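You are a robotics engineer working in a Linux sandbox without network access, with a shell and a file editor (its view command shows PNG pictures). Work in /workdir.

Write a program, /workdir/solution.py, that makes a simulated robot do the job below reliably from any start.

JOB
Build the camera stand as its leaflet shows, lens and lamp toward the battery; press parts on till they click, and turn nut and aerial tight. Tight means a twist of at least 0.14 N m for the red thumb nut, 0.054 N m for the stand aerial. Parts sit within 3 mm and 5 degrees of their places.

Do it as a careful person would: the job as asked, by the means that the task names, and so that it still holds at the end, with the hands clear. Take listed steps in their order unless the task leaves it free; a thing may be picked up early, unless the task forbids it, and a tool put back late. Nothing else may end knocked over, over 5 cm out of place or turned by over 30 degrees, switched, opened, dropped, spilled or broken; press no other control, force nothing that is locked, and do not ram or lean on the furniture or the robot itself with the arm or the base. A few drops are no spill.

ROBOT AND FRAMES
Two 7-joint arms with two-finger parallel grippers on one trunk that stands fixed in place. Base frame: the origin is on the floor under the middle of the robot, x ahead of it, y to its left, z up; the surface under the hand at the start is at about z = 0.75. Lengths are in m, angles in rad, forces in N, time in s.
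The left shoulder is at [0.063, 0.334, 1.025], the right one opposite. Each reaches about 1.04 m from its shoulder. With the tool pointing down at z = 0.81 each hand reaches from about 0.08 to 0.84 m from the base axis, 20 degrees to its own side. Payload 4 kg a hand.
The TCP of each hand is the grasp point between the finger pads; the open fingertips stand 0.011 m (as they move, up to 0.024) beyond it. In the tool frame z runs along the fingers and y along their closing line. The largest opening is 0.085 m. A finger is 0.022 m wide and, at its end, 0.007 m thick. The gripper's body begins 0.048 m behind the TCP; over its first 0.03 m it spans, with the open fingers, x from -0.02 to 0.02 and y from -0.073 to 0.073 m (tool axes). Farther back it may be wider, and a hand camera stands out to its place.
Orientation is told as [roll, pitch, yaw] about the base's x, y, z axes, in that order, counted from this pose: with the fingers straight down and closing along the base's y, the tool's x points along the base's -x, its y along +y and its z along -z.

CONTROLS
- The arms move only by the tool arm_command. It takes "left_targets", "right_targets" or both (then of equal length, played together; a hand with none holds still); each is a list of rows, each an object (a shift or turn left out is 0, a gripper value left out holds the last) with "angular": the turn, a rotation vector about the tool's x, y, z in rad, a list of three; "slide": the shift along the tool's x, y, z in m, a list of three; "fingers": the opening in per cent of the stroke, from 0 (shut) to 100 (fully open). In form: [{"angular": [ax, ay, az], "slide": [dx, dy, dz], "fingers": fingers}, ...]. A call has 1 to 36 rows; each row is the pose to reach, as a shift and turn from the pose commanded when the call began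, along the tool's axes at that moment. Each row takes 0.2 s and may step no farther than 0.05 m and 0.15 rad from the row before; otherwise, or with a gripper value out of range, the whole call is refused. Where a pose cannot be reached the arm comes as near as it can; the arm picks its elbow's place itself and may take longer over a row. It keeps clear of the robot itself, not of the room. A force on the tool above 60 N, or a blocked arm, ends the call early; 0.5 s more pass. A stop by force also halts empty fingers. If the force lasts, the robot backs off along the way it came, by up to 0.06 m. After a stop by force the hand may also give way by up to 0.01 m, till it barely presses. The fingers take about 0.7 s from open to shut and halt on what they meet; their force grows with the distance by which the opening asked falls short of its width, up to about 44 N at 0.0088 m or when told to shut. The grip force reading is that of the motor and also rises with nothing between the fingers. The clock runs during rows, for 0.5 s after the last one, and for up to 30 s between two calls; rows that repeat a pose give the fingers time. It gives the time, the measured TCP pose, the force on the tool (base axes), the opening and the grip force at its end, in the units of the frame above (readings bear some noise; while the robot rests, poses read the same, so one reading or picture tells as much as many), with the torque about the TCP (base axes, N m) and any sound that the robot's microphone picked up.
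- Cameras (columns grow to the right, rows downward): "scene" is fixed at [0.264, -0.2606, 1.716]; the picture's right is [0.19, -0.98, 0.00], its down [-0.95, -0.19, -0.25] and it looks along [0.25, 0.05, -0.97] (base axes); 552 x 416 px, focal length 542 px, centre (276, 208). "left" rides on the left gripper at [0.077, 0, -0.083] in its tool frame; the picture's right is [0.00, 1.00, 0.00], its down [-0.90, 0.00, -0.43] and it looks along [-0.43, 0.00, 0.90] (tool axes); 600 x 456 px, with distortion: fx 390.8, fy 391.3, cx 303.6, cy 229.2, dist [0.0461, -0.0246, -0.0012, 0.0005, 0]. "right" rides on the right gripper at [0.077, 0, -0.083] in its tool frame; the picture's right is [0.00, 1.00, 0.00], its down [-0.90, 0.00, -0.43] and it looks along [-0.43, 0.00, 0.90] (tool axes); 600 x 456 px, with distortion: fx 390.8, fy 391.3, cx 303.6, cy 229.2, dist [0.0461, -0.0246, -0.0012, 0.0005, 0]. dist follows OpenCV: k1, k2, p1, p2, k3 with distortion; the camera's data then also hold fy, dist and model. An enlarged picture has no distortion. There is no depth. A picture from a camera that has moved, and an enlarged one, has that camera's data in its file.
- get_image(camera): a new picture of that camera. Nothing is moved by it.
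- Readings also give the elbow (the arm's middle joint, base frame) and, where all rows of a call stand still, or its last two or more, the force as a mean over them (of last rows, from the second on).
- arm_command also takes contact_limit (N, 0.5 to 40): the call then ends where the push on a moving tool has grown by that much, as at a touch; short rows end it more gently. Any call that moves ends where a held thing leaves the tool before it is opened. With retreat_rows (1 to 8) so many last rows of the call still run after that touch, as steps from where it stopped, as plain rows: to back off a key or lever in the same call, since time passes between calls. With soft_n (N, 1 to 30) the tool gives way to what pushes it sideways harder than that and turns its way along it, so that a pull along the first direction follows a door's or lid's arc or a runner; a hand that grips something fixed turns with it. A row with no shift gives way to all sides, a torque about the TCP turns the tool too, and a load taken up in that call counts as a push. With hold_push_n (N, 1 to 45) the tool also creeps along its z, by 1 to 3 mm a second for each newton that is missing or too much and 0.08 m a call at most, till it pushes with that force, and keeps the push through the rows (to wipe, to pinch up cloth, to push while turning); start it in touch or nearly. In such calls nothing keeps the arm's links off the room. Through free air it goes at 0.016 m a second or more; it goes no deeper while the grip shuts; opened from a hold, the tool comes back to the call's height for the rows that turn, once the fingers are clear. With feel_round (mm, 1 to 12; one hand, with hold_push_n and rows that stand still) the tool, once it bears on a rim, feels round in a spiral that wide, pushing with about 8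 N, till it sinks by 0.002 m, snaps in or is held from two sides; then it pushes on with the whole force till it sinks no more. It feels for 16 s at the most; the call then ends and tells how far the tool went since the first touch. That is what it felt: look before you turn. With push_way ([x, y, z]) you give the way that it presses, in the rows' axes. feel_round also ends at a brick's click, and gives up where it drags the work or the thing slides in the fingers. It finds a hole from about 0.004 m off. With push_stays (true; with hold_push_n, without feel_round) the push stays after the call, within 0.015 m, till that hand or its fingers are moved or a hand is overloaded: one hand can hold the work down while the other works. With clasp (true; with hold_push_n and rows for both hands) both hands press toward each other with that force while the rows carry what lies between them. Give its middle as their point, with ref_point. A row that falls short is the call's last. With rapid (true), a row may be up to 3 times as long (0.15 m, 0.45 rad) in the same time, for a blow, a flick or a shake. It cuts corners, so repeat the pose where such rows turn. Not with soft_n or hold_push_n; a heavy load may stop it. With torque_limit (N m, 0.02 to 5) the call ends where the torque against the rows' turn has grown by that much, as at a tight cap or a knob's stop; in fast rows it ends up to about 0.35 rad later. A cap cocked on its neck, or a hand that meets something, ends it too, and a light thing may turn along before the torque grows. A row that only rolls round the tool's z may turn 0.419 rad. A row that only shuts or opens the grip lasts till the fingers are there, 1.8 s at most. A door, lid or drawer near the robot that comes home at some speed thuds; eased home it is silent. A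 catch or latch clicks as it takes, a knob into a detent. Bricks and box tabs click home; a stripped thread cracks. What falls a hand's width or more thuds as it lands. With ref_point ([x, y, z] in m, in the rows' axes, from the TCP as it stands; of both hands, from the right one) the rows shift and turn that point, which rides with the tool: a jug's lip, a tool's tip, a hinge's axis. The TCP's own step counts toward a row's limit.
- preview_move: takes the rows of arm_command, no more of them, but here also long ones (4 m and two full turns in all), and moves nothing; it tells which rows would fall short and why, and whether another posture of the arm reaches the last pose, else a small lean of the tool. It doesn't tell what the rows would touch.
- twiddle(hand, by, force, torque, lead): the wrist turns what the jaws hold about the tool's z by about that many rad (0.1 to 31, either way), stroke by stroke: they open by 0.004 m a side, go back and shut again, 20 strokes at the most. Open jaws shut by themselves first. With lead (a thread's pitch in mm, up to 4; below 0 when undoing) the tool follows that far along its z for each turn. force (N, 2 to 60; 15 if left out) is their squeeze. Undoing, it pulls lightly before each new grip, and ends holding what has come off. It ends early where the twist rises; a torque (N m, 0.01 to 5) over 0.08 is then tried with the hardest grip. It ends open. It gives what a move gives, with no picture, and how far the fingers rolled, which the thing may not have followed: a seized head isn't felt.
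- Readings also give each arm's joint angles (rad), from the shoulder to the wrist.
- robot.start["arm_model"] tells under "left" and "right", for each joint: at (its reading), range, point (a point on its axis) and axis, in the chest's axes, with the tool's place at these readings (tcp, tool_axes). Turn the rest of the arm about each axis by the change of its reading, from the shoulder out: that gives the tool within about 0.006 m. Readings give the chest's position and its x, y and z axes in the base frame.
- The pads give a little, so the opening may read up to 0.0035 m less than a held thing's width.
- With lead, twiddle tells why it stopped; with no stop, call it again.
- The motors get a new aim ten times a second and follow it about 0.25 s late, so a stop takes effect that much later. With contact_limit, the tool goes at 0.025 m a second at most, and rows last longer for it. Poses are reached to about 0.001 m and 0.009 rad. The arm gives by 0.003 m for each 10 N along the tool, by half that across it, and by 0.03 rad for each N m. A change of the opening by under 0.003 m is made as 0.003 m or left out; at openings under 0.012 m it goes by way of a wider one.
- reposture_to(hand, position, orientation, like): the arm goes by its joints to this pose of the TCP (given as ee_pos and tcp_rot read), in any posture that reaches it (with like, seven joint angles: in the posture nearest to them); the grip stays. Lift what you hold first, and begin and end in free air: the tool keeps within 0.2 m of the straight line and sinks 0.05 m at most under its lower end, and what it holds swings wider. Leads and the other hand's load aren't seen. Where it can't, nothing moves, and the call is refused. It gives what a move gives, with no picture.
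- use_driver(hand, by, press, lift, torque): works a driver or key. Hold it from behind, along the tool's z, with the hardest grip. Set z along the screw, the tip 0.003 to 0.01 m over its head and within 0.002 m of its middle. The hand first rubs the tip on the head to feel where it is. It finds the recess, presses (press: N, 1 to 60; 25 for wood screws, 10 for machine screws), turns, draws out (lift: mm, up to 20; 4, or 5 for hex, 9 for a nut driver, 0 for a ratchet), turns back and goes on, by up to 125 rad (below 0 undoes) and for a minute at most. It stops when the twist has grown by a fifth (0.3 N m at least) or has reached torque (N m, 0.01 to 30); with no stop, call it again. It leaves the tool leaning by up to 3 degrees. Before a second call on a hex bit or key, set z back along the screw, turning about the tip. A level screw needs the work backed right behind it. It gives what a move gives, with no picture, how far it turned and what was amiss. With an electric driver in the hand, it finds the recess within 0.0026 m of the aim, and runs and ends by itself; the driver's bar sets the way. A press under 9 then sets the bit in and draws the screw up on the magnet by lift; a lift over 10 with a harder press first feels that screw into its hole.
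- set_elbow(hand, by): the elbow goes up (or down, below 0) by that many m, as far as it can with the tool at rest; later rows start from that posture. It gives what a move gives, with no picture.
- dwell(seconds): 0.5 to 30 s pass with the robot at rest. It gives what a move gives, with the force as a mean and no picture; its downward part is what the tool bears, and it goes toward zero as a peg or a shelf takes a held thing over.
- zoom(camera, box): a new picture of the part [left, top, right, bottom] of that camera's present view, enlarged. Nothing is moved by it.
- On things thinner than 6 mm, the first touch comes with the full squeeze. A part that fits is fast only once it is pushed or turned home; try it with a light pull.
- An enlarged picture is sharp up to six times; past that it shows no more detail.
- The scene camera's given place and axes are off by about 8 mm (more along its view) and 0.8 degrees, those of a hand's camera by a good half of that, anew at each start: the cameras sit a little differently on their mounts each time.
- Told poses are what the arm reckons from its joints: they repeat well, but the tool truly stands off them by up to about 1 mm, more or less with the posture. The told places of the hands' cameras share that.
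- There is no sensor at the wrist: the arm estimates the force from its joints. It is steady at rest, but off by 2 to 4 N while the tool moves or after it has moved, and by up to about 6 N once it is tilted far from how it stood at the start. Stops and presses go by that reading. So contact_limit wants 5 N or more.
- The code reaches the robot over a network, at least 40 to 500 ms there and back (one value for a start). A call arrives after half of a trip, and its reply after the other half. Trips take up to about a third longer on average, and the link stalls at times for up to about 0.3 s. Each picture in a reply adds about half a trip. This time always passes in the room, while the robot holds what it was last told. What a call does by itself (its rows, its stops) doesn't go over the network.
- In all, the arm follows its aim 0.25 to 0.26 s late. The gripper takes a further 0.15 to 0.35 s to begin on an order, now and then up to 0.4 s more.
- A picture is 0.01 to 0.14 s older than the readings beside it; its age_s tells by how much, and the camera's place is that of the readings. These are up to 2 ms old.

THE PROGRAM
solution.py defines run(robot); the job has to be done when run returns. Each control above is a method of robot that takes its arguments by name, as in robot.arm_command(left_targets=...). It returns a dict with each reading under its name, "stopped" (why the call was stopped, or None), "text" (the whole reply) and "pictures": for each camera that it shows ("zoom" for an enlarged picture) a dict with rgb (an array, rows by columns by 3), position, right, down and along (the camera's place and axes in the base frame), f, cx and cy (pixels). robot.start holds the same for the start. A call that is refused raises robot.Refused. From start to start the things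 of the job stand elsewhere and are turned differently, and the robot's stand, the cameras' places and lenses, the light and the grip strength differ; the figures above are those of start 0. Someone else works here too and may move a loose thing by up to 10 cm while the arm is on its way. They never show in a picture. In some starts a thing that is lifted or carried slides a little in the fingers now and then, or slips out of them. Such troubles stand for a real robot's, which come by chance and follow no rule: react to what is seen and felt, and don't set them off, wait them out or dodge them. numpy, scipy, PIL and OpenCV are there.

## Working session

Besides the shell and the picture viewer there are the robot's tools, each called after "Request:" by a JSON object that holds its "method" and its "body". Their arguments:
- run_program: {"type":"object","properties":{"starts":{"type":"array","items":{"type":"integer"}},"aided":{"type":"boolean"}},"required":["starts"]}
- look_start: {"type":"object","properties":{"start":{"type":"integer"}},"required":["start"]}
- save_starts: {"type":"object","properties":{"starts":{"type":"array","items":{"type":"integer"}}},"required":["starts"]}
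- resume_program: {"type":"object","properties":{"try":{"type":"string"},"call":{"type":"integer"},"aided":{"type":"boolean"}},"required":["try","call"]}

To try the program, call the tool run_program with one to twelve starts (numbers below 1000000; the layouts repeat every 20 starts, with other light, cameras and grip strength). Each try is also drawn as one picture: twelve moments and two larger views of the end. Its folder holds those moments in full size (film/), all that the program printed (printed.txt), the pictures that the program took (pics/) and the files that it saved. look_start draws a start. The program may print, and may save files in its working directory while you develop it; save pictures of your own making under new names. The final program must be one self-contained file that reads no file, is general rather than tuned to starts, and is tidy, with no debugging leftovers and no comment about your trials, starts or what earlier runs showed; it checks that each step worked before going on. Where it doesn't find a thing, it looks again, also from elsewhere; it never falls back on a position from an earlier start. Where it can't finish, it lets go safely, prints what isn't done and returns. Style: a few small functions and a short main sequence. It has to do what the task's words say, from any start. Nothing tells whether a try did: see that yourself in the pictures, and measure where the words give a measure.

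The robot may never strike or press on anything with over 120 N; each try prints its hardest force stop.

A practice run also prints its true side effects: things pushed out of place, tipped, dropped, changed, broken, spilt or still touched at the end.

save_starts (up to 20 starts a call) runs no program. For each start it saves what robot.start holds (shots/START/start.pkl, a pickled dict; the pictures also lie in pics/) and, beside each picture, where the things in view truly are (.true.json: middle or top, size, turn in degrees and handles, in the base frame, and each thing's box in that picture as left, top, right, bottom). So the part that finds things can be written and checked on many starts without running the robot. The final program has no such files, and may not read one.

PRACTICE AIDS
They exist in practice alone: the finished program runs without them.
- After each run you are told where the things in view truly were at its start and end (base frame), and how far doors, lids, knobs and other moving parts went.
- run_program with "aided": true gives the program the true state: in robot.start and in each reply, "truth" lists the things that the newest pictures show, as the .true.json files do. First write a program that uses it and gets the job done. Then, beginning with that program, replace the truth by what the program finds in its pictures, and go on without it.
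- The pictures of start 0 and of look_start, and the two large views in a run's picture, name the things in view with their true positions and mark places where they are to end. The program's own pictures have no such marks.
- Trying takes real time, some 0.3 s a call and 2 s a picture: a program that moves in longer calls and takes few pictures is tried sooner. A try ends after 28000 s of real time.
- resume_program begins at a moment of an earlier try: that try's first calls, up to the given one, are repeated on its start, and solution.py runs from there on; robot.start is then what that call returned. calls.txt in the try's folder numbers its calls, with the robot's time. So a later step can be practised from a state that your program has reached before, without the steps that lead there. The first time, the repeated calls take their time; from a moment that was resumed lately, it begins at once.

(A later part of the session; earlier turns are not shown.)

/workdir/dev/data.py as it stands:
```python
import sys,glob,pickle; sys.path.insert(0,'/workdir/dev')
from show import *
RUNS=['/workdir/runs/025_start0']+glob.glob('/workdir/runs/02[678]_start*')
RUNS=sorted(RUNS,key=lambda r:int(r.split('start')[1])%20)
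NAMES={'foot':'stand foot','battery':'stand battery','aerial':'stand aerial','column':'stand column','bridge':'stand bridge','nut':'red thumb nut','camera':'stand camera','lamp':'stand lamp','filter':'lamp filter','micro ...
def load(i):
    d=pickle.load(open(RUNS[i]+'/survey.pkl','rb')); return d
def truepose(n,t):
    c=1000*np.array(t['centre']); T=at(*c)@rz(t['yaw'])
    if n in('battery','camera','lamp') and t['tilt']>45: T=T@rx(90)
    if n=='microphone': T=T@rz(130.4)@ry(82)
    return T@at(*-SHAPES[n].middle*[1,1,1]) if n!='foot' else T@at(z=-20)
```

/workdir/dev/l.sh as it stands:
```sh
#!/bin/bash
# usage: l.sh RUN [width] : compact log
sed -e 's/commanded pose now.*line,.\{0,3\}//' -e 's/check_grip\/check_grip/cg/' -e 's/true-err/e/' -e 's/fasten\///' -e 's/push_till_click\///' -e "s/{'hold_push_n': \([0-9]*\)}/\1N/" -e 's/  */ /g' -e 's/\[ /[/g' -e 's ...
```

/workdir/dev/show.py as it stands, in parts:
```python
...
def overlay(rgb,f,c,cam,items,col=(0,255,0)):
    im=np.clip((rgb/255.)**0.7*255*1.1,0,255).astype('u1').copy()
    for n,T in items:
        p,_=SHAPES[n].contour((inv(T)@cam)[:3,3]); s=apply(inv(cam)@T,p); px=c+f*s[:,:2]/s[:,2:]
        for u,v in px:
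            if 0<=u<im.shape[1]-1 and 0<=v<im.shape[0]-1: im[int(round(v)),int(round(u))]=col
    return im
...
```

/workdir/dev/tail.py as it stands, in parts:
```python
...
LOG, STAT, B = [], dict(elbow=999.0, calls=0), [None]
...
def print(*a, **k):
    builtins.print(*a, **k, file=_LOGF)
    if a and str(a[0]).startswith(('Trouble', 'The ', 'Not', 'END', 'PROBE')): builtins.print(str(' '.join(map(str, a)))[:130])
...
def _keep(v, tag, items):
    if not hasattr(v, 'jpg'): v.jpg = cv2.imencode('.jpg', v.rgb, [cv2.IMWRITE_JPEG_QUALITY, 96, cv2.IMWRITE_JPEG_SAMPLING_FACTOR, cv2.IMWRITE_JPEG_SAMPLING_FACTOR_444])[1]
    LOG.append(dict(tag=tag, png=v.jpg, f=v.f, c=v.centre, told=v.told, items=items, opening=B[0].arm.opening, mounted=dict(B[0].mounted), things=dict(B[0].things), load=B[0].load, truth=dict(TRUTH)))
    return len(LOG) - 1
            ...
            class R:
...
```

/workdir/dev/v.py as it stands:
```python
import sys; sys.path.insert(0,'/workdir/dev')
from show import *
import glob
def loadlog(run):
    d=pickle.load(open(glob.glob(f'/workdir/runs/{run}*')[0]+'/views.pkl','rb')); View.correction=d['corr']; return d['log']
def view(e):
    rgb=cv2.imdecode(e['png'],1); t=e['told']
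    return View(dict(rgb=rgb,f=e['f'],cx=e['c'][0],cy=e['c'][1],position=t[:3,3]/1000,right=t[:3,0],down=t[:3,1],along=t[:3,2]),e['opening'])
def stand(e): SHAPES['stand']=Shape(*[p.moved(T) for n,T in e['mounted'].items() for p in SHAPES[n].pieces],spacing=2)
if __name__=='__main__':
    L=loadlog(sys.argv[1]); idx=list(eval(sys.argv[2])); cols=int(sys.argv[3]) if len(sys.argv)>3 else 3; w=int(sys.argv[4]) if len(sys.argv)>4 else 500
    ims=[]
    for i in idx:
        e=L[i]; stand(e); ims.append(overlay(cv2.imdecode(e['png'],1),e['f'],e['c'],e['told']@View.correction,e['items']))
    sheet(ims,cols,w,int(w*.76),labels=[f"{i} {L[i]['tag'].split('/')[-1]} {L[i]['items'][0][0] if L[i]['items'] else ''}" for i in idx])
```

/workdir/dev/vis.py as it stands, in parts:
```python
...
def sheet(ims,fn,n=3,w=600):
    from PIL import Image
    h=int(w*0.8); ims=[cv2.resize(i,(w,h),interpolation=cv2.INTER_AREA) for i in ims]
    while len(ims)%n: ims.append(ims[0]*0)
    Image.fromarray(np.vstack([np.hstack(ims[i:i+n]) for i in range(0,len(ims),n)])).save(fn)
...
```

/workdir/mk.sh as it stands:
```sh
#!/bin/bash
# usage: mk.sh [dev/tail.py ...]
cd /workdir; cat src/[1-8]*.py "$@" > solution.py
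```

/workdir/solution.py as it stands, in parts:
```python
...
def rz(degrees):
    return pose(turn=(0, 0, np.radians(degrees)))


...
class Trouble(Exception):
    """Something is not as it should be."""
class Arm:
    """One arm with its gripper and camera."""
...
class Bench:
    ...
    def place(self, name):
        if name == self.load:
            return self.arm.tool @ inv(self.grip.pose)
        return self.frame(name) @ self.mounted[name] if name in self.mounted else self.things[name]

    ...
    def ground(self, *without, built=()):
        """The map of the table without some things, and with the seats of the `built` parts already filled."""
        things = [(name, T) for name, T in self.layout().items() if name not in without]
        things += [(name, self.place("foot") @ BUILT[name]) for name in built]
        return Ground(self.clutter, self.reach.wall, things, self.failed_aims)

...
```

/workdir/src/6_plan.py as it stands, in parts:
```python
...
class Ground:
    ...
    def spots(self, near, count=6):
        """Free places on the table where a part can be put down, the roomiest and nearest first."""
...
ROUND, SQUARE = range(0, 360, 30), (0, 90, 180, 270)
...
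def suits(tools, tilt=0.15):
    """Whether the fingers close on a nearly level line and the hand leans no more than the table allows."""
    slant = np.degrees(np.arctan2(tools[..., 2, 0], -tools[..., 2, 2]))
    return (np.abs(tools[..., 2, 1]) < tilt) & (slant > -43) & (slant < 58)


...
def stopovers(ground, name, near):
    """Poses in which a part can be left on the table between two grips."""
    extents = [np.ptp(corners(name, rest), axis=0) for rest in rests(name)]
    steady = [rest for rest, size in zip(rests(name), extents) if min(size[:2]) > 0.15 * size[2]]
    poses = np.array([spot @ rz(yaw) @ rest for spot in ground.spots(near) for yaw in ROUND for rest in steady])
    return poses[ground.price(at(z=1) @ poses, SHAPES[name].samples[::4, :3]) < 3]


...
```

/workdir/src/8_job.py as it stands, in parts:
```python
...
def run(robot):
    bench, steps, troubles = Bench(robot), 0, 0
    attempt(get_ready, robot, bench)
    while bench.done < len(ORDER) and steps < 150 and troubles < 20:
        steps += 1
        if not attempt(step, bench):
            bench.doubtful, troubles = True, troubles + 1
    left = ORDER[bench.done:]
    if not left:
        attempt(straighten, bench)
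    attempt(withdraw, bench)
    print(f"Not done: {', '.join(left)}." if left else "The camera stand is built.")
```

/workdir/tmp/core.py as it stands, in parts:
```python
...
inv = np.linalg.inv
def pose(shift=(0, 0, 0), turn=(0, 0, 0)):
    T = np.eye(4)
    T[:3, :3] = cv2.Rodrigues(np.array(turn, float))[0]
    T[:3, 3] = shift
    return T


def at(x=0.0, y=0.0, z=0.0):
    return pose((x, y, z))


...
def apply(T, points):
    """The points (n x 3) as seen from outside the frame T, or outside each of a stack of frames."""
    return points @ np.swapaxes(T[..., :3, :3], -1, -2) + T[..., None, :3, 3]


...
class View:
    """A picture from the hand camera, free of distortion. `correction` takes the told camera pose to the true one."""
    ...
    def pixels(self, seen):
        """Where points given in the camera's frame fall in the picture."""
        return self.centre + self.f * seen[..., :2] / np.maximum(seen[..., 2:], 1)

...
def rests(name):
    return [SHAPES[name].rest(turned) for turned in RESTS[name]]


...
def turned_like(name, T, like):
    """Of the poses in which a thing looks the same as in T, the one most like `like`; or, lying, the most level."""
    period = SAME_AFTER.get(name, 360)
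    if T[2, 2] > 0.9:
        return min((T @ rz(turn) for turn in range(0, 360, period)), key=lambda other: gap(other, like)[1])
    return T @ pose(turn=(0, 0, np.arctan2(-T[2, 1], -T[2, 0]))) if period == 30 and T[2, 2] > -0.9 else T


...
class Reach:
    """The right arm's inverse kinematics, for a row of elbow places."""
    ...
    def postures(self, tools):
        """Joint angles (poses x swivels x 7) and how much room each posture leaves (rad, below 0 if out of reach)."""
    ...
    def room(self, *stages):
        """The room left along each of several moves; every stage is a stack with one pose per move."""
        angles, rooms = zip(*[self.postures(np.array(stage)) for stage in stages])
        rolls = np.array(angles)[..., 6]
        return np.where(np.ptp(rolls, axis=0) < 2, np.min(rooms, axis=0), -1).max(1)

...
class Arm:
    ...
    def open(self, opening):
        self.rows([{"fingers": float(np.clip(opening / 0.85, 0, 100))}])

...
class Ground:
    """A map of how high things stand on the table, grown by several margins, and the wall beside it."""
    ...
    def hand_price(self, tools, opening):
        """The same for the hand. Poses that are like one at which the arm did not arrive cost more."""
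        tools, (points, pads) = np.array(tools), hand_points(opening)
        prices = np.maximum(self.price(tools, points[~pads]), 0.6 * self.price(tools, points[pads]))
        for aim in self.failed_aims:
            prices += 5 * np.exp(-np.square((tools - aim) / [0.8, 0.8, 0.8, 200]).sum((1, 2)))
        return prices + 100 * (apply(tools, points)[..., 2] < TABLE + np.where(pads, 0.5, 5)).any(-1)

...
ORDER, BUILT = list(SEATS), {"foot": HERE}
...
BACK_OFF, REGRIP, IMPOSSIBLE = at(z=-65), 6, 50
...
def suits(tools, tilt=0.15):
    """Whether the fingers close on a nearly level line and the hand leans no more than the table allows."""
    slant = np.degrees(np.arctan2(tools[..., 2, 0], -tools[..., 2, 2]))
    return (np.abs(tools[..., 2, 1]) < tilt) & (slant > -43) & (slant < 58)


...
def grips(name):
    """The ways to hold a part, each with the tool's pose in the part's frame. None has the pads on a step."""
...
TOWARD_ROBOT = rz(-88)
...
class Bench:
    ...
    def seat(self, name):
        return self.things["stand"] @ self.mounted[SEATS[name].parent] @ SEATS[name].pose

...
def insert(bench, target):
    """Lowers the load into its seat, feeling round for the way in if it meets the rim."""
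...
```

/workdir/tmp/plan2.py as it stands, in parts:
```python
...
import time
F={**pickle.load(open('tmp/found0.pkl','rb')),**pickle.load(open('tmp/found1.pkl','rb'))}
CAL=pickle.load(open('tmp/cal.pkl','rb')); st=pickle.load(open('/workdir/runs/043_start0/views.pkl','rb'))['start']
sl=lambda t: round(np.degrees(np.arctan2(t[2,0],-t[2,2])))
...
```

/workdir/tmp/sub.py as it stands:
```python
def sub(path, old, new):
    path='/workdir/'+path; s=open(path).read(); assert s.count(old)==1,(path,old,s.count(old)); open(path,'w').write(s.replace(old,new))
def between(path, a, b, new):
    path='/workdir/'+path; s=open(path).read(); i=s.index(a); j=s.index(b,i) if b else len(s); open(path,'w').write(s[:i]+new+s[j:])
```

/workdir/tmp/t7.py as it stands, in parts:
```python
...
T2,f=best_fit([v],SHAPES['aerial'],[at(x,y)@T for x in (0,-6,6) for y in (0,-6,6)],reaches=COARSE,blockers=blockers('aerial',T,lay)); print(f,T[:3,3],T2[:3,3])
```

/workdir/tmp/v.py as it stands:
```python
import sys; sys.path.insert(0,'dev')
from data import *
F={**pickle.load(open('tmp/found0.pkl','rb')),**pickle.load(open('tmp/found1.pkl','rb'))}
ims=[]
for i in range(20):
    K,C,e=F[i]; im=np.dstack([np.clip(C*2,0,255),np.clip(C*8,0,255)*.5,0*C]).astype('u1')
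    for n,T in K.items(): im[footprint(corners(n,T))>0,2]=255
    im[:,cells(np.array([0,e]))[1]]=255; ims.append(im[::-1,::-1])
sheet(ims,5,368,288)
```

```bash
cd /workdir && cat > tmp/plan3.py <<'EOF'
import sys; sys.path.insert(0,'dev')
from data import *
np.set_printoptions(precision=2,suppress=True,linewidth=200)
F={**pickle.load(open('tmp/found0.pkl','rb')),**pickle.load(open('tmp/found1.pkl','rb'))}
CAL=pickle.load(open('tmp/cal.pkl','rb'))
sl=lambda t: round(np.degrees(np.arctan2(t[2,0],-t[2,2])))
n='filter'
for i in (0,6,8,16):
    K,C,edge=F[i]; P={n:turned_like(n,T,TOWARD_ROBOT) for n,T in CAL[i][1].items()}; r=Reach(load(i)['start']); r.wall=edge
    for o in ORDER[:ORDER.index(n)]: P[o]=P['foot']@BUILT[o]
    g=Ground(C,edge,[(o,T) for o,T in P.items() if o!=n],[]); seat=P['foot']@BUILT[n]
    for gr in grips(n):
        t=seat@gr.pose
        if gr.mounts and gr.width>10 and suits(t) and sl(t) in (-35,55):
            a,ro=r.postures(t[None]); print(i,sl(t),'from',-t[:2,2],'room %.2f %.2f %.2f'%tuple(r.room([x])[0] for x in (t,t@BACK_OFF,at(z=90)@t)),'hand',g.hand_price([t],gr.opening),a[0,ro.argmax()])
print(r.limits.T)
n='microphone'
for gr in grips(n):
    if gr.price==0 and abs(gr.pose[1,1])>.9 and gr.pose[1,1]>0: print(sl(gr.pose),round(gr.width,1),[ (sl(R@gr.pose),bool(suits(R@gr.pose))) for R in rests(n)])
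EOF
python3 tmp/plan3.py
```

```text
0 -35 from [-0.57  0.06] room 0.16 0.17 0.34 hand [1.8] [-0.9   0.26 -1.01  2.36  1.52  0.3   1.58]
0 -35 from [-0.57  0.06] room 0.16 0.17 0.34 hand [63.6] [-0.9   0.26 -1.01  2.36  1.52  0.3   1.58]
0 55 from [ 0.81 -0.09] room -0.36 -0.66 -0.69 hand [1.8] [-0.08  1.25 -0.    0.44 -0.03  2.41  3.11]
0 55 from [ 0.81 -0.09] room -0.36 -0.66 -0.69 hand [3.6] [-0.08  1.25 -0.    0.44 -0.03  2.41  3.11]
0 -35 from [ 0.57 -0.06] room 0.12 -0.17 -0.13 hand [0.3] [-0.08  0.9  -0.    0.93 -0.02  1.92 -0.03]
0 -35 from [ 0.57 -0.06] room 0.12 -0.17 -0.13 hand [0.3] [-0.08  0.9  -0.    0.93 -0.02  1.92 -0.03]
0 55 from [-0.81  0.09] room -0.33 -0.32 -0.07 hand [1.8] [-0.87  0.72 -1.33  2.71  2.34  1.21 -2.37]
0 55 from [-0.81  0.09] room -0.33 -0.32 -0.07 hand [63.6] [-0.87  0.72 -1.33  2.71  2.34  1.21 -2.37]
6 -35 from [-0.57 -0.  ] room 0.20 0.26 0.37 hand [1.8] [ 0.9   0.48  1.25  2.26 -1.52  0.55 -1.65]
6 -35 from [-0.57 -0.  ] room 0.20 0.26 0.37 hand [63.6] [ 0.9   0.48  1.25  2.26 -1.52  0.55 -1.65]
6 55 from [0.82 0.  ] room -0.61 -0.65 -0.73 hand [1.8] [-0.02  1.45  0.    0.    0.03  2.65 -3.11]
6 55 from [0.82 0.  ] room -0.61 -0.65 -0.73 hand [3.6] [-0.02  1.45  0.    0.    0.03  2.65 -3.11]
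6 -35 from [0.57 0.  ] room -0.01 -0.46 -0.31 hand [0.3] [-0.02  1.01 -0.    0.69  0.01  2.05  0.02]
6 -35 from [0.57 0.  ] room -0.01 -0.46 -0.31 hand [0.3] [-0.02  1.01 -0.    0.69  0.01  2.05  0.02]
6 55 from [-0.82 -0.  ] room -0.33 -0.23 0.02 hand [1.8] [ 0.81  0.75  1.31  2.6  -2.38  1.12  2.26]
6 55 from [-0.82 -0.  ] room -0.33 -0.23 0.02 hand [63.6] [ 0.81  0.75  1.31  2.6  -2.38  1.12  2.26]
8 -35 from [0.52 0.23] room 0.50 0.35 0.30 hand [1.8] [ 0.25  0.54 -0.    1.72  0.1   1.49  0.13]
8 -35 from [0.52 0.23] room 0.50 0.35 0.30 hand [63.6] [ 0.25  0.54 -0.    1.72  0.1   1.49  0.13]
8 55 from [-0.75 -0.33] room -0.45 -0.27 -0.15 hand [1.8] [-1.26  0.28 -0.    2.98 -1.55  0.95 -2.99]
8 55 from [-0.75 -0.33] room -0.45 -0.27 -0.15 hand [3.6] [-1.26  0.28 -0.    2.98 -1.55  0.95 -2.99]
8 -35 from [-0.52 -0.23] room -0.11 0.02 0.15 hand [0.3] [-0.42 -0.28 -0.    2.64 -0.95  0.55 -1.54]
8 -35 from [-0.52 -0.23] room -0.11 0.02 0.15 hand [0.3] [-0.42 -0.28 -0.    2.64 -0.95  0.55 -1.54]
8 55 from [0.75 0.33] room 0.21 0.04 0.03 hand [1.8] [ 0.48  0.83  0.35  1.49 -0.    1.78 -2.82]
8 55 from [0.75 0.33] room 0.21 0.04 0.03 hand [63.6] [ 0.48  0.83  0.35  1.49 -0.    1.78 -2.82]
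16 -35 from [0.18 0.54] room 0.43 0.50 0.50 hand [1.8] [ 0.21  0.33 -0.    2.1   0.58  1.13  0.68]
16 -35 from [0.18 0.54] room 0.43 0.50 0.50 hand [63.6] [ 0.21  0.33 -0.    2.1   0.58  1.13  0.68]
16 55 from [-0.26 -0.78] room -0.44 -0.78 -0.44 hand [103.] [-1.1   0.59 -0.    1.95 -0.63  1.43  2.72]
16 55 from [-0.26 -0.78] room -0.44 -0.78 -0.44 hand [103.] [-1.1   0.59 -0.    1.95 -0.63  1.43  2.72]
16 -35 from [-0.18 -0.54] room 0.06 -0.18 0.06 hand [103.] [-0.95  0.33 -0.    2.01 -0.52  1.24 -0.67]
16 -35 from [-0.18 -0.54] room 0.06 -0.18 0.06 hand [103.] [-0.95  0.33 -0.    2.01 -0.52  1.24 -0.67]
16 55 from [0.26 0.78] room 0.48 0.48 0.48 hand [1.8] [ 0.71  0.61  0.45  2.04  0.55  1.2  -2.52]
16 55 from [0.26 0.78] room 0.48 0.48 0.48 hand [63.6] [ 0.71  0.61  0.45  2.04  0.55  1.2  -2.52]
[[-3.05 -2.2  -3.05  0.03 -3.05 -2.04 -3.05]
 [ 3.05  2.2   3.05  2.53  3.05  2.04  3.05]]
0 20.6 [(82, False), (180, False)]
-35 20.6 [(47, True), (145, False)]
-55 20.6 [(27, True), (125, False)]
-90 20.6 [(-8, True), (90, False)]
-125 20.6 [(-43, False), (55, True)]
145 20.6 [(-133, False), (-35, True)]
-145 20.6 [(-63, False), (35, True)]
180 20.6 [(-98, False), (0, True)]
```

```bash
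cd /workdir/tmp && cat > ed.py <<'EOF'
from sub import *
between('src/6_plan.py','    extents = [np.ptp','    return poses[ground','''    poses = np.array([spot @ rz(yaw) @ rest for spot in ground.spots(near) for yaw in ROUND for rest in rests(name)])
''')
sub('src/6_plan.py','(slant > -43)','(slant > -44)')
EOF
python3 ed.py; cd ..; (python3 tmp/plan2.py "range(0,10)" filter:1 microphone:1 aerial:0 > tmp/o1.txt 2>&1 & python3 tmp/plan2.py "range(10,20)" filter:1 microphone:1 > tmp/o2.txt 2>&1; wait); cat tmp/o1.txt tmp/o2.txt | cut -c1-3,26-
cat > tmp/inject.py <<'EOF'

# dev only: lets a part fall once while it is carried, to practise the recovery
DROPS = dict(filter=2, microphone=1, aerial=1, nut=1, lamp=1, column=1, battery=1, camera=1, bridge=1)
_rng = np.random.default_rng(int(time.time() * 1000) % 100000)
_move = Arm.move
def _move_(self, *path):
    b = B[0]
    if b.load and DROPS.get(b.load, 0) > 0 and _inspect.stack(0)[1].function == 'travel' and 'insert' in [f.function for f in _inspect.stack(0)[:5]]:
        DROPS[b.load] -= 1; k = _rng.integers(1, len(path))
        _move(self, *path[:k]); print('PROBE drop', b.load, b.place(b.load)[:3, 3]); self.open(70); self.open(0)
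        raise Trouble('injected drop')
    _move(self, *path)
Arm.move = _move_
EOF
sed -i 's/troubles < 20/troubles < 30/' src/8_job.py; ./mk.sh dev/tail.py tmp/inject.py; sed -i 's/cv2.IMWRITE_JPEG_QUALITY, 96/cv2.IMWRITE_JPEG_QUALITY, 90/' dev/tail.py solution.py
```

```text
 0 0 |fil1 8(-35,55) 1(0,0) |mic1 28(-35,-35) 22(55,-43) 16(47,-35) |aer0 2(0,0)
 1  |fil1 13(0,0) 7(-35,55) 1(0,0) |mic1 27(-35,-35) 21(55,-43) 15(47,-35) |aer0 1(0,0)
 2 90 |fil1 13(0,0) 7(-35,55) 1(0,0) |mic1 22(55,-43) 15(47,-35) |aer0 0(0,0)
 3 0 |fil1 18(0,0) 7(-35,55) 1(0,0) |mic1 38(0,0) 32(55,-43) 23(8,8) 17(47,-35) |aer0 0(0,0)
 4 0 |fil1 15(0,0) 8(-35,55) 1(0,0) |mic1 29(0,0) 21(55,-43) 15(47,-35) |aer0 1(0,0)
 5 2 |fil1 7(-35,55) 1(0,0) |mic1 28(-35,-35) 21(55,-43) 15(47,-35) |aer0 FAIL104
 6 0 |fil1 10(-35,55) 1(0,0) |mic1 29(0,0) 22(55,-43) 15(47,-35) |aer0 0(0,0)
 7  |fil1 14(0,0) 7(-35,55) 1(0,0) |mic1 25(55,-43) 15(47,-35) |aer0 0(0,0)
 8 8 |fil1 13(0,0) 7(-35,55) 1(0,0) |mic1 22(55,-43) 15(47,-35) |aer0 1(0,0)
 9 0 |fil1 12(-35,55) 1(0,0) |mic1 35(0,0) 29(55,-43) 16(47,-35) |aer0 0(0,0)
10 0 |fil1 7(-35,55) 1(0,0) |mic1 29(-35,-35) 22(55,-43) 15(47,-35)
11 |fil1 13(-35,55) 1(0,0) |mic1 27(0,0) 21(55,-43) 15(47,-35)
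12 92 |fil1 13(0,0) 7(-35,55) 1(0,0) |mic1 27(0,0) 22(55,-43) 16(47,-35)
13  |fil1 8(-35,55) 1(0,0) |mic1 24(55,-43) 15(47,-35)
14 0 |fil1 14(0,0) 8(-35,55) 2(0,0) |mic1 29(0,0) 21(55,-43) 15(47,-35)
15 2 |fil1 8(-35,55) 1(0,0) |mic1 28(-35,-35) 22(55,-43) 15(47,-35)
16 2 |fil1 9(-35,55) 1(0,0) |mic1 24(55,-43) 15(47,-35)
17 0 |fil1 17(0,0) 9(-35,55) 1(0,0) |mic1 24(55,-43) 15(47,-35)
18 90 |fil1 13(0,0) 7(-35,55) 1(0,0) |mic1 27(0,0) 21(55,-43) 15(47,-35)
19  |fil1 13(0,0) 7(-35,55) 1(0,0) |mic1 27(0,0) 21(55,-43) 15(47,-35)
```

Request:
{"method": "run_program", "body": {"starts": [2,9], "aided": true}}

```text
start 2: the program ran to its end; ended at 3287 s after 1065 calls; force stops 0; side effects: none; picture: runs/046_start2/film.png
truly, at the start (base frame, m): stand foot middle [0.616, -0.393, 0.77], turned -177.0 degrees; stand bridge middle [0.581, -0.569, 0.759], turned -88.0 degrees; lamp filter middle [0.615, -0.175, 0.781], turned 0.0 degrees; stand battery middle [0.335, -0.441, 0.758], turned 37.0 degrees; stand aerial middle [0.555, -0.175, 0.791], turned -90.0 degrees; stand column middle [0.712, -0.488, 0.805], turned -74.0 degrees; red thumb nut middle [0.466, -0.246, 0.757], turned -1.0 degrees; stand camera middle [0.688, -0.122, 0.768], turned 46.0 degrees; stand lamp middle [0.346, -0.266, 0.766], turned -85.0 degrees; plug-in microphone middle [0.436, -0.466, 0.758], turned -39.0 degrees; thumb nut middle [0.46, -0.05, 0.757], turned -90.0 degrees; pack cover middle [0.48, 0.1, 0.754], turned -90.0 degrees; pack base middle [0.565, 0.1, 0.8], turned -90.0 degrees; contact board middle [0.605, -0.05, 0.754], turned 0.0 degrees; battery cell middle [0.69, 0.019, 0.786], turned -90.0 degrees; battery cell middle [0.69, 0.052, 0.786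], turned -90.0 degrees
truly, at the end (base frame, m): stand foot middle [0.613, -0.392, 0.77], turned -176.0 degrees; stand bridge middle [0.612, -0.579, 0.759], turned 170.0 degrees; lamp filter middle [0.615, -0.175, 0.781], turned 0.0 degrees; stand battery middle [0.611, -0.356, 0.794], turned -177.0 degrees; stand aerial middle [0.553, -0.36, 0.808], turned 90.0 degrees; stand column middle [0.615, -0.412, 0.825], turned 4.0 degrees; red thumb nut middle [0.466, -0.246, 0.757], turned -1.0 degrees; stand camera middle [0.688, -0.122, 0.768], turned 46.0 degrees; stand lamp middle [0.346, -0.266, 0.766], turned -85.0 degrees; plug-in microphone middle [0.436, -0.466, 0.758], turned -39.0 degrees; cell spacer middle [0.605, 0.25, 0.755], turned 0.0 degrees
PROBE drop battery [ 597.  -369.2  829.3]
Trouble: injected drop.
PROBE drop aerial [ 556.7 -314.6  826.1]
Trouble: injected drop.
PROBE drop column [ 648.6 -439.1  830.6]
Trouble: injected drop.
PROBE drop bridge [ 608.9 -439.1  919.9]
Trouble: injected drop.
Trouble: there is no way to mount the bridge.
Trouble: there is no way to mount the bridge.
Trouble: there is no way to mount the bridge.
Trouble: there is no way to mount the bridge.
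Trouble: there is no way to mount the bridge.
Trouble: there is no way to mount the bridge.
Trouble: there is no way to mount the bridge.
Trouble: there is no way to mount the bridge.
Trouble: there is no way to mount the bridge.
Trouble: there is no way to mount the bridge.
Trouble: there is no way to mount the bridge.
Trouble: there is no way to mount the bridge.
Trouble: there is no way to mount the bridge.
Trouble: there is no way to mount the bridge.
Trouble: there is no way to mount the bridge.
Trouble: there is no way to mount the bridge.
Trouble: there is no way to mount the bridge.
Trouble: there is no way to mount the bridge.
Trouble: there is no way to mount the bridge.
Trouble: there is no way to mount the bridge.
Trouble: there is no way to mount the bridge.
Trouble: there is no way to mount the bridge.
Trouble: there is no way to mount the bridge.
Trouble: there is no way to mount the bridge.
Trouble: there is no way to mount the bridge.
Trouble: there is no way to mount the bridge.
Not done: bridge, nut, camera, lamp, filter, microphone.
END t 3287.1 elbow 165 calls 649 pics 417 real 6115

start 9: the program ran to its end; ended at 4650 s after 2103 calls; force stops 0; side effects: none; picture: runs/046_start9/film.png
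truly, at the start (base frame, m): stand foot middle [0.475, -0.292, 0.77], turned 167.0 degrees; stand bridge middle [0.556, -0.443, 0.759], turned 169.0 degrees; lamp filter middle [0.615, -0.125, 0.781], turned 0.0 degrees; stand battery middle [0.426, -0.578, 0.758], turned 171.0 degrees; stand aerial middle [0.555, -0.125, 0.791], turned -90.0 degrees; stand column middle [0.605, -0.506, 0.805], turned -119.0 degrees; red thumb nut middle [0.645, -0.382, 0.757], turned 9.0 degrees; stand camera middle [0.442, -0.075, 0.768], turned 154.0 degrees; stand lamp middle [0.365, -0.437, 0.766], turned -124.0 degrees; plug-in microphone middle [0.661, -0.074, 0.758], turned 121.0 degrees; cell spacer middle [0.605, 0.3, 0.755], turned 0.0 degrees; battery cell middle [0.69, 0.231, 0.786], turned -90.0 degrees; battery cell middle [0.69, 0.198, 0.786], turned -90.0 degrees; pack base middle [0.565, 0.15, 0.8], turned -90.0 degrees; pack cover middle [0.48, 0.15, 0.754], turned -90.0 degrees; battery cell middle [0.69, 0.166, 0.786], turned -90.0 degrees
truly, at the end (base frame, m): stand foot middle [0.486, -0.23, 0.77], turned 166.0 degrees; stand bridge middle [0.556, -0.445, 0.759], turned 170.0 degrees; lamp filter middle [0.615, -0.125, 0.781], turned 0.0 degrees; stand battery middle [0.494, -0.195, 0.794], turned 166.0 degrees; stand aerial middle [0.515, -0.179, 0.788], turned -160.0 degrees; stand column middle [0.605, -0.506, 0.805], turned -119.0 degrees; red thumb nut middle [0.645, -0.382, 0.757], turned 9.0 degrees; stand camera middle [0.442, -0.075, 0.768], turned 154.0 degrees; stand lamp middle [0.365, -0.437, 0.766], turned -124.0 degrees; plug-in microphone middle [0.661, -0.074, 0.758], turned 121.0 degrees; cell spacer middle [0.605, 0.3, 0.755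], turned 0.0 degrees
Trouble: the arm was stopped (stopped in row 5 (right hand): the held thing left the tool; the commanded pose is now the measured 
PROBE drop battery [ 477.2 -316.7  830.3]
Trouble: injected drop.
Trouble: the arm was stopped (stopped in row 8 (right hand): the held thing left the tool; the commanded pose is now the measured 
Trouble: the arm was stopped (stopped in row 5 (right hand): the held thing left the tool; the commanded pose is now the measured 
Trouble: the arm was stopped (stopped in row 5 (right hand): the held thing left the tool; the commanded pose is now the measured 
Trouble: the arm was stopped (stopped in row 5 (right hand): the held thing left the tool; the commanded pose is now the measured 
Trouble: the arm was stopped (stopped in row 4 (right hand): the held thing left the tool; the commanded pose is now the measured 
Trouble: the arm was stopped (stopped in row 6 (right hand): the held thing left the tool; the commanded pose is now the measured 
Trouble: the arm was stopped (stopped in row 4 (right hand): the held thing left the tool; the commanded pose is now the measured 
PROBE drop aerial [ 507.8 -148.3  858.7]
Trouble: injected drop.
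Trouble: the arm fell short of its aim.
Trouble: the aerial is not where it should be.
Trouble: the aerial is not where it should be.
Trouble: the aerial is not where it should be.
Trouble: the arm fell short of its aim.
Not done: aerial, column, bridge, nut, camera, lamp, filter, microphone.
END t 4650.2 elbow 141 calls 1658 pics 455 real 6586
```

```bash
cd /workdir; ls -la runs/046*/views.pkl; dev/l.sh 046_start2 170 | grep -v "check_seat" | grep -A9 "drop bridge"; echo; dev/l.sh 046_start9 150 | grep "^==\|Trouble\|survey\b.*wall\|inspect\|held thing\|!travel\|mark.*0 t" | grep -v "^Trouble: the arm was stopped" | sed 's/wall.*missing//; s/grip //; s/price //' | cut -c1-135 | head -90
```

```text
-rw-r--r-- 1 agent agent 42178965 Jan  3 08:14 runs/046_start2/views.pkl
-rw-r--r-- 1 agent agent 35036900 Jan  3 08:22 runs/046_start9/views.pkl
PROBE drop bridge [608.9 -439.1 919.9]
 !travel insert [615.5 -411.9 929.9] [32.2 14.7] q [-2.7 6.8 -1.3 12.2 0.8 12.5 4.7] model [-1.4 6.9 -0. 12.4 -0. 12.1 2.1]
Trouble: injected drop.
-- mark 17 t813.0 real 1137
 survey t857 # [81] wall -790.0 missing [] moved {} off {'microphone': 5}
-- mark 18 t857.0 real 1263
 inspect#91 bridge 3 [0.83, 0.82, 0.82, 0.82] [0.6 1.4] up [0. -0. -1.]
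Trouble: there is no way to mount the bridge.
-- mark 19 t901.6 real 1309
 survey t952 # [94] wall -790.0 missing [] moved {} off {'microphone': 5}

-- mark 0 t3.1 real 3
 survey t72 # [5]  [] moved {} off {'microphone': 6}
 inspect#15 battery 1 [0.99, 0.99, 0.79, 0.66] [0.4 0.5] up [0. 1. -0.]
== battery t101 move 6.3 40/58 *0 slant -35 55 [421.6 -601.8 758.] -> [640. -240. 750.]
 t125 travel/move z 45.5 F [-0.4 0.1 0.2] w 28.9 row 5: the held thing left the tool; the commanded pose i 
 !travel put_down [640. -258.5 822.] [372.9 71.1] q [-6.1 5.9 -3.1 19.3 7. 7.2 12.] model [-3. 11.1 0. 12. -9.3 13.6 23.4]
 survey t176 # [20]  [] moved {} off {'microphone': 6}
 inspect#30 battery 3 [0.79, 0.78, 0.61, 0.54] [0.9 1.4] up [0. 1. 0.]
== battery t222 move 6.8 40/58 *0 slant 55 -35 [409.8 -572.1 758.2] -> [460. -520. 750.]
== battery t267 MOUNT 0.3 40/58 *0 slant 0 0 [460. -520. 750.] -> [482.2 -256.4 770.]
 !travel insert [482.2 -256.4 858.5] [63.5 38.1] q [-4.8 5.8 -7.4 18.4 4.9 9.1 1.9] model [1.8 5.2 -0. 18.4 -0. 7.9 11.6]
Trouble: injected drop.
 survey t339 # [37]  [] moved {} off {'microphone': 6}
 !travel starts/inspect/look_round/look_from [489.9 -362.9 881.4] [0.9 0.1] q [-7.7 8. -11.5 17.8 8.1 11.2 9.1] model [-0.6 4.8 -0. 18.
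 inspect#47 battery 3 [0.93, 0.93, 0.75, 0.62] [0.7 2.4] up [0.2 1. 0.1]
== battery t384 move 19.4 40/47 *5 slant -27 55 [509.7 -379.7 759.9] -> [640. -240. 750.]
 !travel take [451.1 -407. 840.2] [0.9 0.3] q [-10. 5.4 -7.1 23.5 -2.8 -0.1 -17.6] model [-4.4 4.3 -0. 23.6 -16.1 3.4 -4.9]
 t422 travel/move z 91.8 F [1.5 0. -0.6] w 18.7 row 8: the held thing left the tool; the commanded pose i 
 !travel put_down [640. -258.4 821.8] [62.4 13.9] q [-7. 12.8 -13.1 12. 5.1 12. 13.1] model [-3. 11.1 -0. 12. -9.3 13.6 23.4]
 survey t475 # [52]  [] moved {'stand': array([62.3, 1.])} off {'microphone': 6}
 inspect#62 battery 3 [0.89, 0.89, 0.73, 0.54] [0.9 1.8] up [0. 1. 0.]
== battery t521 move 12.8 40/58 *0 slant 0 0 [643.9 -235.9 758.] -> [640. -216. 758.]
== battery t555 move 6.8 40/58 *0 slant 55 -35 [640. -216. 758.] -> [640. -240. 750.]
 t582 travel/move z 120.2 F [1. 0.8 1.] w 0.0 row 5: the held thing left the tool; the commanded pose i thud
 !travel put_down [632.1 -253.6 831.] [73. 156.5] q [-4. 9.2 -3.4 12. -4.9 12.4 19.6] model [-1.5 7.7 -0. 16.9 -9.8 7. -11.6]
-- mark 10 t584.3 real 817
 survey t634 # [69]  [] moved {} off {'microphone': 6}
 inspect#79 battery 3 [0.91, 0.91, 0.72, 0.56] [0.8 1.3] up [-0. 1. -0.]
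== battery t680 move 8.8 40/58 *0 slant 55 -35 [626.5 -212.4 758.3] -> [620. -280. 750.]
 t705 travel/move z 25.5 F [1. 0.4 0.1] w 0.0 row 5: the held thing left the tool; the commanded pose i 
 !travel put_down [620. -296.2 831.5] [41.7 176.1] q [-4.9 10.8 -6.7 12.5 -0.2 10.4 17.6] model [-2.4 9.1 -0. 13.3 -6.5 11.5 -9.8]
 survey t757 # [84]  [] moved {} off {'microphone': 6}
 inspect#94 battery 3 [0.76, 0.76, 0.65, 0.47] [0.6 1.5] up [-0. 1. -0.]
== battery t802 move 12.8 40/58 *0 slant 0 0 [624.3 -219.7 758.1] -> [620. -256. 758.]
== battery t831 move 12.8 40/58 *0 slant 0 0 [620. -256. 758.] -> [620. -256. 758.]
== battery t854 move 12.8 40/58 *0 slant 0 0 [620. -256. 758.] -> [620. -256. 758.]
== battery t877 move 12.8 40/58 *0 slant 0 0 [620. -256. 758.] -> [620. -256. 758.]
== battery t899 move 12.8 40/58 *0 slant 0 0 [620. -256. 758.] -> [620. -256. 758.]
== battery t923 move 12.8 40/58 *0 slant 0 0 [620. -256. 758.] -> [620. -256. 758.]
== battery t945 move 12.8 40/58 *0 slant 0 0 [620. -256. 758.] -> [620. -256. 758.]
-- mark 20 t969.1 real 1318
== battery t969 move 12.8 40/58 *0 slant 0 0 [620. -256. 758.] -> [620. -256. 758.]
== battery t992 move 12.8 40/58 *0 slant 0 0 [620. -256. 758.] -> [620. -256. 758.]
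== battery t1014 move 12.8 40/58 *0 slant 0 0 [620. -256. 758.] -> [620. -256. 758.]
== battery t1036 move 12.8 40/58 *0 slant 0 0 [620. -256. 758.] -> [620. -256. 758.]
== battery t1061 move 12.8 40/58 *0 slant 0 0 [620. -256. 758.] -> [620. -256. 758.]
 t1076 travel/move z 35.2 F [0. -0.9 0.7] w 0.0 row 5: the held thing left the tool; the commanded pose i 
 survey t1123 # [121]  [] moved {} off {'microphone': 6}
 inspect#131 battery 3 [0.85, 0.84, 0.6, 0.56] [1.5 2.8] up [-0. 1. -0.]
== battery t1167 move 14.0 40/58 *0 slant 1 0 [606.3 -251. 758.7] -> [500. -356. 758.]
== battery t1195 move 12.8 40/58 *0 slant 0 0 [500. -356. 758.] -> [468. -540.8 758.]
== battery t1223 move 12.8 40/58 *0 slant 0 0 [468. -540.8 758.] -> [468. -540.8 758.]
== battery t1246 move 12.8 40/58 *0 slant 0 0 [468. -540.8 758.] -> [468. -540.8 758.]
-- mark 30 t1269.3 real 1710
== battery t1269 move 12.8 40/58 *0 slant 0 0 [468. -540.8 758.] -> [468. -540.8 758.]
== battery t1292 move 12.8 40/58 *0 slant 0 0 [468. -540.8 758.] -> [468. -540.8 758.]
== battery t1314 move 12.8 40/58 *0 slant 0 0 [468. -540.8 758.] -> [468. -540.8 758.]
== battery t1336 move 12.8 40/58 *0 slant 0 0 [468. -540.8 758.] -> [468. -540.8 758.]
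== battery t1361 move 12.8 40/58 *0 slant 0 0 [468. -540.8 758.] -> [468. -540.8 758.]
== battery t1384 move 12.8 40/58 *0 slant 0 0 [468. -540.8 758.] -> [468. -540.8 758.]
== battery t1406 move 12.8 40/58 *0 slant 0 0 [468. -540.8 758.] -> [468. -540.8 758.]
== battery t1428 move 12.8 40/58 *0 slant 0 0 [468. -540.8 758.] -> [468. -540.8 758.]
== battery t1451 move 12.8 40/58 *0 slant 0 0 [468. -540.8 758.] -> [468. -540.8 758.]
== battery t1475 move 12.8 40/58 *0 slant 0 0 [468. -540.8 758.] -> [468. -540.8 758.]
-- mark 40 t1497.7 real 2036
== battery t1497 move 12.8 40/58 *0 slant 0 0 [468. -540.8 758.] -> [468. -540.8 758.]
== battery t1520 move 12.8 40/58 *0 slant 0 0 [468. -540.8 758.] -> [468. -540.8 758.]
== battery t1544 move 12.8 40/58 *0 slant 0 0 [468. -540.8 758.] -> [468. -540.8 758.]
== battery t1566 move 12.8 40/58 *0 slant 0 0 [468. -540.8 758.] -> [468. -540.8 758.]
== battery t1591 move 12.8 40/58 *0 slant 0 0 [468. -540.8 758.] -> [468. -540.8 758.]
== battery t1617 move 12.8 40/58 *0 slant 0 0 [468. -540.8 758.] -> [468. -540.8 758.]
== battery t1641 move 12.8 40/58 *0 slant 0 0 [468. -540.8 758.] -> [468. -540.8 758.]
== battery t1663 move 12.8 40/58 *0 slant 0 0 [468. -540.8 758.] -> [468. -540.8 758.]
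== battery t1686 move 12.8 40/58 *0 slant 0 0 [468. -540.8 758.] -> [468. -540.8 758.]
== battery t1708 move 12.8 40/58 *0 slant 0 0 [468. -540.8 758.] -> [468. -540.8 758.]
-- mark 50 t1730.7 real 2407
== battery t1730 move 12.8 40/58 *0 slant 0 0 [468. -540.8 758.] -> [468. -540.8 758.]
== battery t1753 move 12.8 40/58 *0 slant 0 0 [468. -540.8 758.] -> [468. -540.8 758.]
== battery t1779 move 12.8 40/58 *0 slant 0 0 [468. -540.8 758.] -> [468. -540.8 758.]
== battery t1803 move 12.8 40/58 *0 slant 0 0 [468. -540.8 758.] -> [468. -540.8 758.]
 t1818 travel/move z 34.4 F [0.3 0. 0.] w 28.9 row 4: the held thing left the tool; the commanded pose i thud
 survey t1863 # [190]  [] moved {} off {'microphone': 6}
 inspect#200 battery 3 [0.83, 0.82, 0.67, 0.52] [0.6 1.3] up [0. 1. -0.]
== battery t1910 move 12.8 40/58 *0 slant 35 35 [472.8 -551.6 758.4] -> [480. -544. 758.]
 !travel put_down [480. -507.2 811.7] [1.1 0.3] q [5. 8.3 7.6 19.6 1.6 4.8 -16.5] model [0.1 7.1 -0. 19.4 9.7 7.7 -24.]
== battery t1939 move 12.8 40/58 *0 slant 35 35 [480. -544. 758.] -> [480. -544. 758.]
 !travel put_down [480. -507.5 811.5] [0.1 0.3] q [4.9 8.3 7.5 19.7 1.9 4.8 -16.9] model [0.1 7.1 0. 19.4 9.8 7.7 -24.]
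== battery t1965 move 12.8 40/58 *0 slant 35 35 [480. -544. 758.] -> [480. -544. 758.]
== battery t1991 move 12.8 40/58 *0 slant 35 35 [480. -544. 758.] -> [480. -544. 758.]
 !travel put_down [480. -507.2 810.8] [0.7 0.2] q [4.8 8.2 7.3 19.7 2.1 4.8 -17.] model [0.1 7.1 -0. 19.4 9.8 7.6 -24.]
```

```bash
cd /workdir; dev/l.sh 046_start9 190 | grep -v "check_seat\|^-- mark" | grep -A60 "drop aerial" | sed 's/wall.*missing//; s/grip //; s/price //' | cut -c1-175 | head -34; python3 - <<'EOF'
import sys; sys.path.insert(0,'/workdir/dev')
from v import *
L=loadlog('046_start9'); print(L[-1]['truth']['stand aerial'])
EOF
```

```text
PROBE drop aerial [507.8 -148.3 858.7]
 t4169 travel/open z 108.5 F [1.6 1.5 -0.6] w 70.5 thud
 !travel insert [437.9 -181.4 853.] [96. 8.1] q [1.6 5.8 -3.4 15.7 2.1 10.4 -6.7] model [3.8 4.9 0. 19.1 0. 7.4 -6.2]
Trouble: injected drop.
 survey t4217 # [394]  [] moved {} off {'microphone': 6, 'aerial': 339}
 !travel starts/inspect/look_round/look_from [182.9 -324.7 965.5] [11.2 52.9] q [1.3 -3.9 0.1 24.2 0. 11.1 -13.] model [0.8 -3.8 -0. 24.1 0. 11.1 -21.8]
Trouble: the arm fell short of its aim.
 survey t4309 # [406]  [] moved {'aerial': array([48. , 63.3])} off {'microphone': 6, 'aerial': 335}
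 inspect#416 aerial 3 [0.18, 0.15, 0.12, 0.11] [9.6 12.1] up [-0.6 0.1 0.8]
Trouble: the aerial is not where it should be.
 survey t4403 # [419]  [] moved {'aerial': array([481.4, 53.1])} off {'microphone': 6, 'aerial': 246}
 inspect#429 aerial 3 [0.48, 0.47, 0.37, 0.37] [3.2 40.3] up [-0.8 0.6 0.]
Trouble: the aerial is not where it should be.
 survey t4498 # [432]  [] moved {'aerial': array([478.9, 116.7])} off {'microphone': 6, 'aerial': 334}
 inspect#442 aerial 3 [0.19, 0.14, 0.14, 0.14] [12. 4.3] up [-0.9 0. -0.5]
Trouble: the aerial is not where it should be.
 survey t4592 # [445]  [] moved {'aerial': array([60.3, 169.5])} off {'microphone': 6, 'aerial': 340}
 !travel starts/inspect/look_round/look_from [205.1 -302.9 957.7] [52.4 170.3] q [6.7 -3.7 0.9 24.4 0.3 10.7 16.7] model [2.1 -2.9 -0. 24. 0. 10.3 -12.6]
Trouble: the arm fell short of its aim.
Not done: aerial, column, bridge, nut, camera, lamp, filter, microphone.
END t 4650.2 elbow 141 calls 1658 pics 455 real 6586
 foot [0. 0. 0.] -0.0 battery [0. 0. 0.] -0.0
TRUE battery [0.7 0.1 0.] 0.0 1
TRUE aerial [-73.8 -20.5 -19.4] 34.0 16
TRUE column [-182.2 219. -19.5] 75.0 0
TRUE bridge [-119.9 171.7 -105.4] 4.0 0
TRUE nut [-191. 89. -115.] -157.0 0
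TRUE camera [138.2 -156.3 -121.] -12.0 90
TRUE lamp [9.3 214.5 -124.9] 70.0 90
TRUE filter [-157.8 -138.5 -122.5] -166.0 0
TRUE microphone [-74.1 -213.7 -171.3] -45.0 82
{'name': 'stand aerial', 'centre': [0.515, -0.179, 0.788], 'size': [0.013, 0.013, 0.075], 'yaw': -160.0, 'tilt': 16, 'foot_top_z': [0.749, 0.826]}
```

```bash
cd /workdir; python3 - <<'EOF'
import sys; sys.path.insert(0,'/workdir/dev')
from v import *
L=loadlog('046_start9'); ims=[]
for i in range(394,404):
    v=view(L[i]); p=v.pixels(apply(inv(v.camera),np.array([[515,-179,788.]])))[0].astype(int)
    im=cv2.copyMakeBorder(overlay(v.rgb,v.f,v.centre,v.camera,[]),400,400,400,400,0); p=np.clip(p+400,70,np.array(im.shape[1::-1])-70)
    ims.append(im[p[1]-70:p[1]+70,p[0]-70:p[0]+70])
ims+=[overlay(cv2.imdecode(L[i]['png'],1),L[i]['f'],L[i]['c'],L[i]['told']@View.correction,L[i]['items']) for i in (416,429)]
sheet(ims,6,240,240)
EOF
```

```text
(no output)
```

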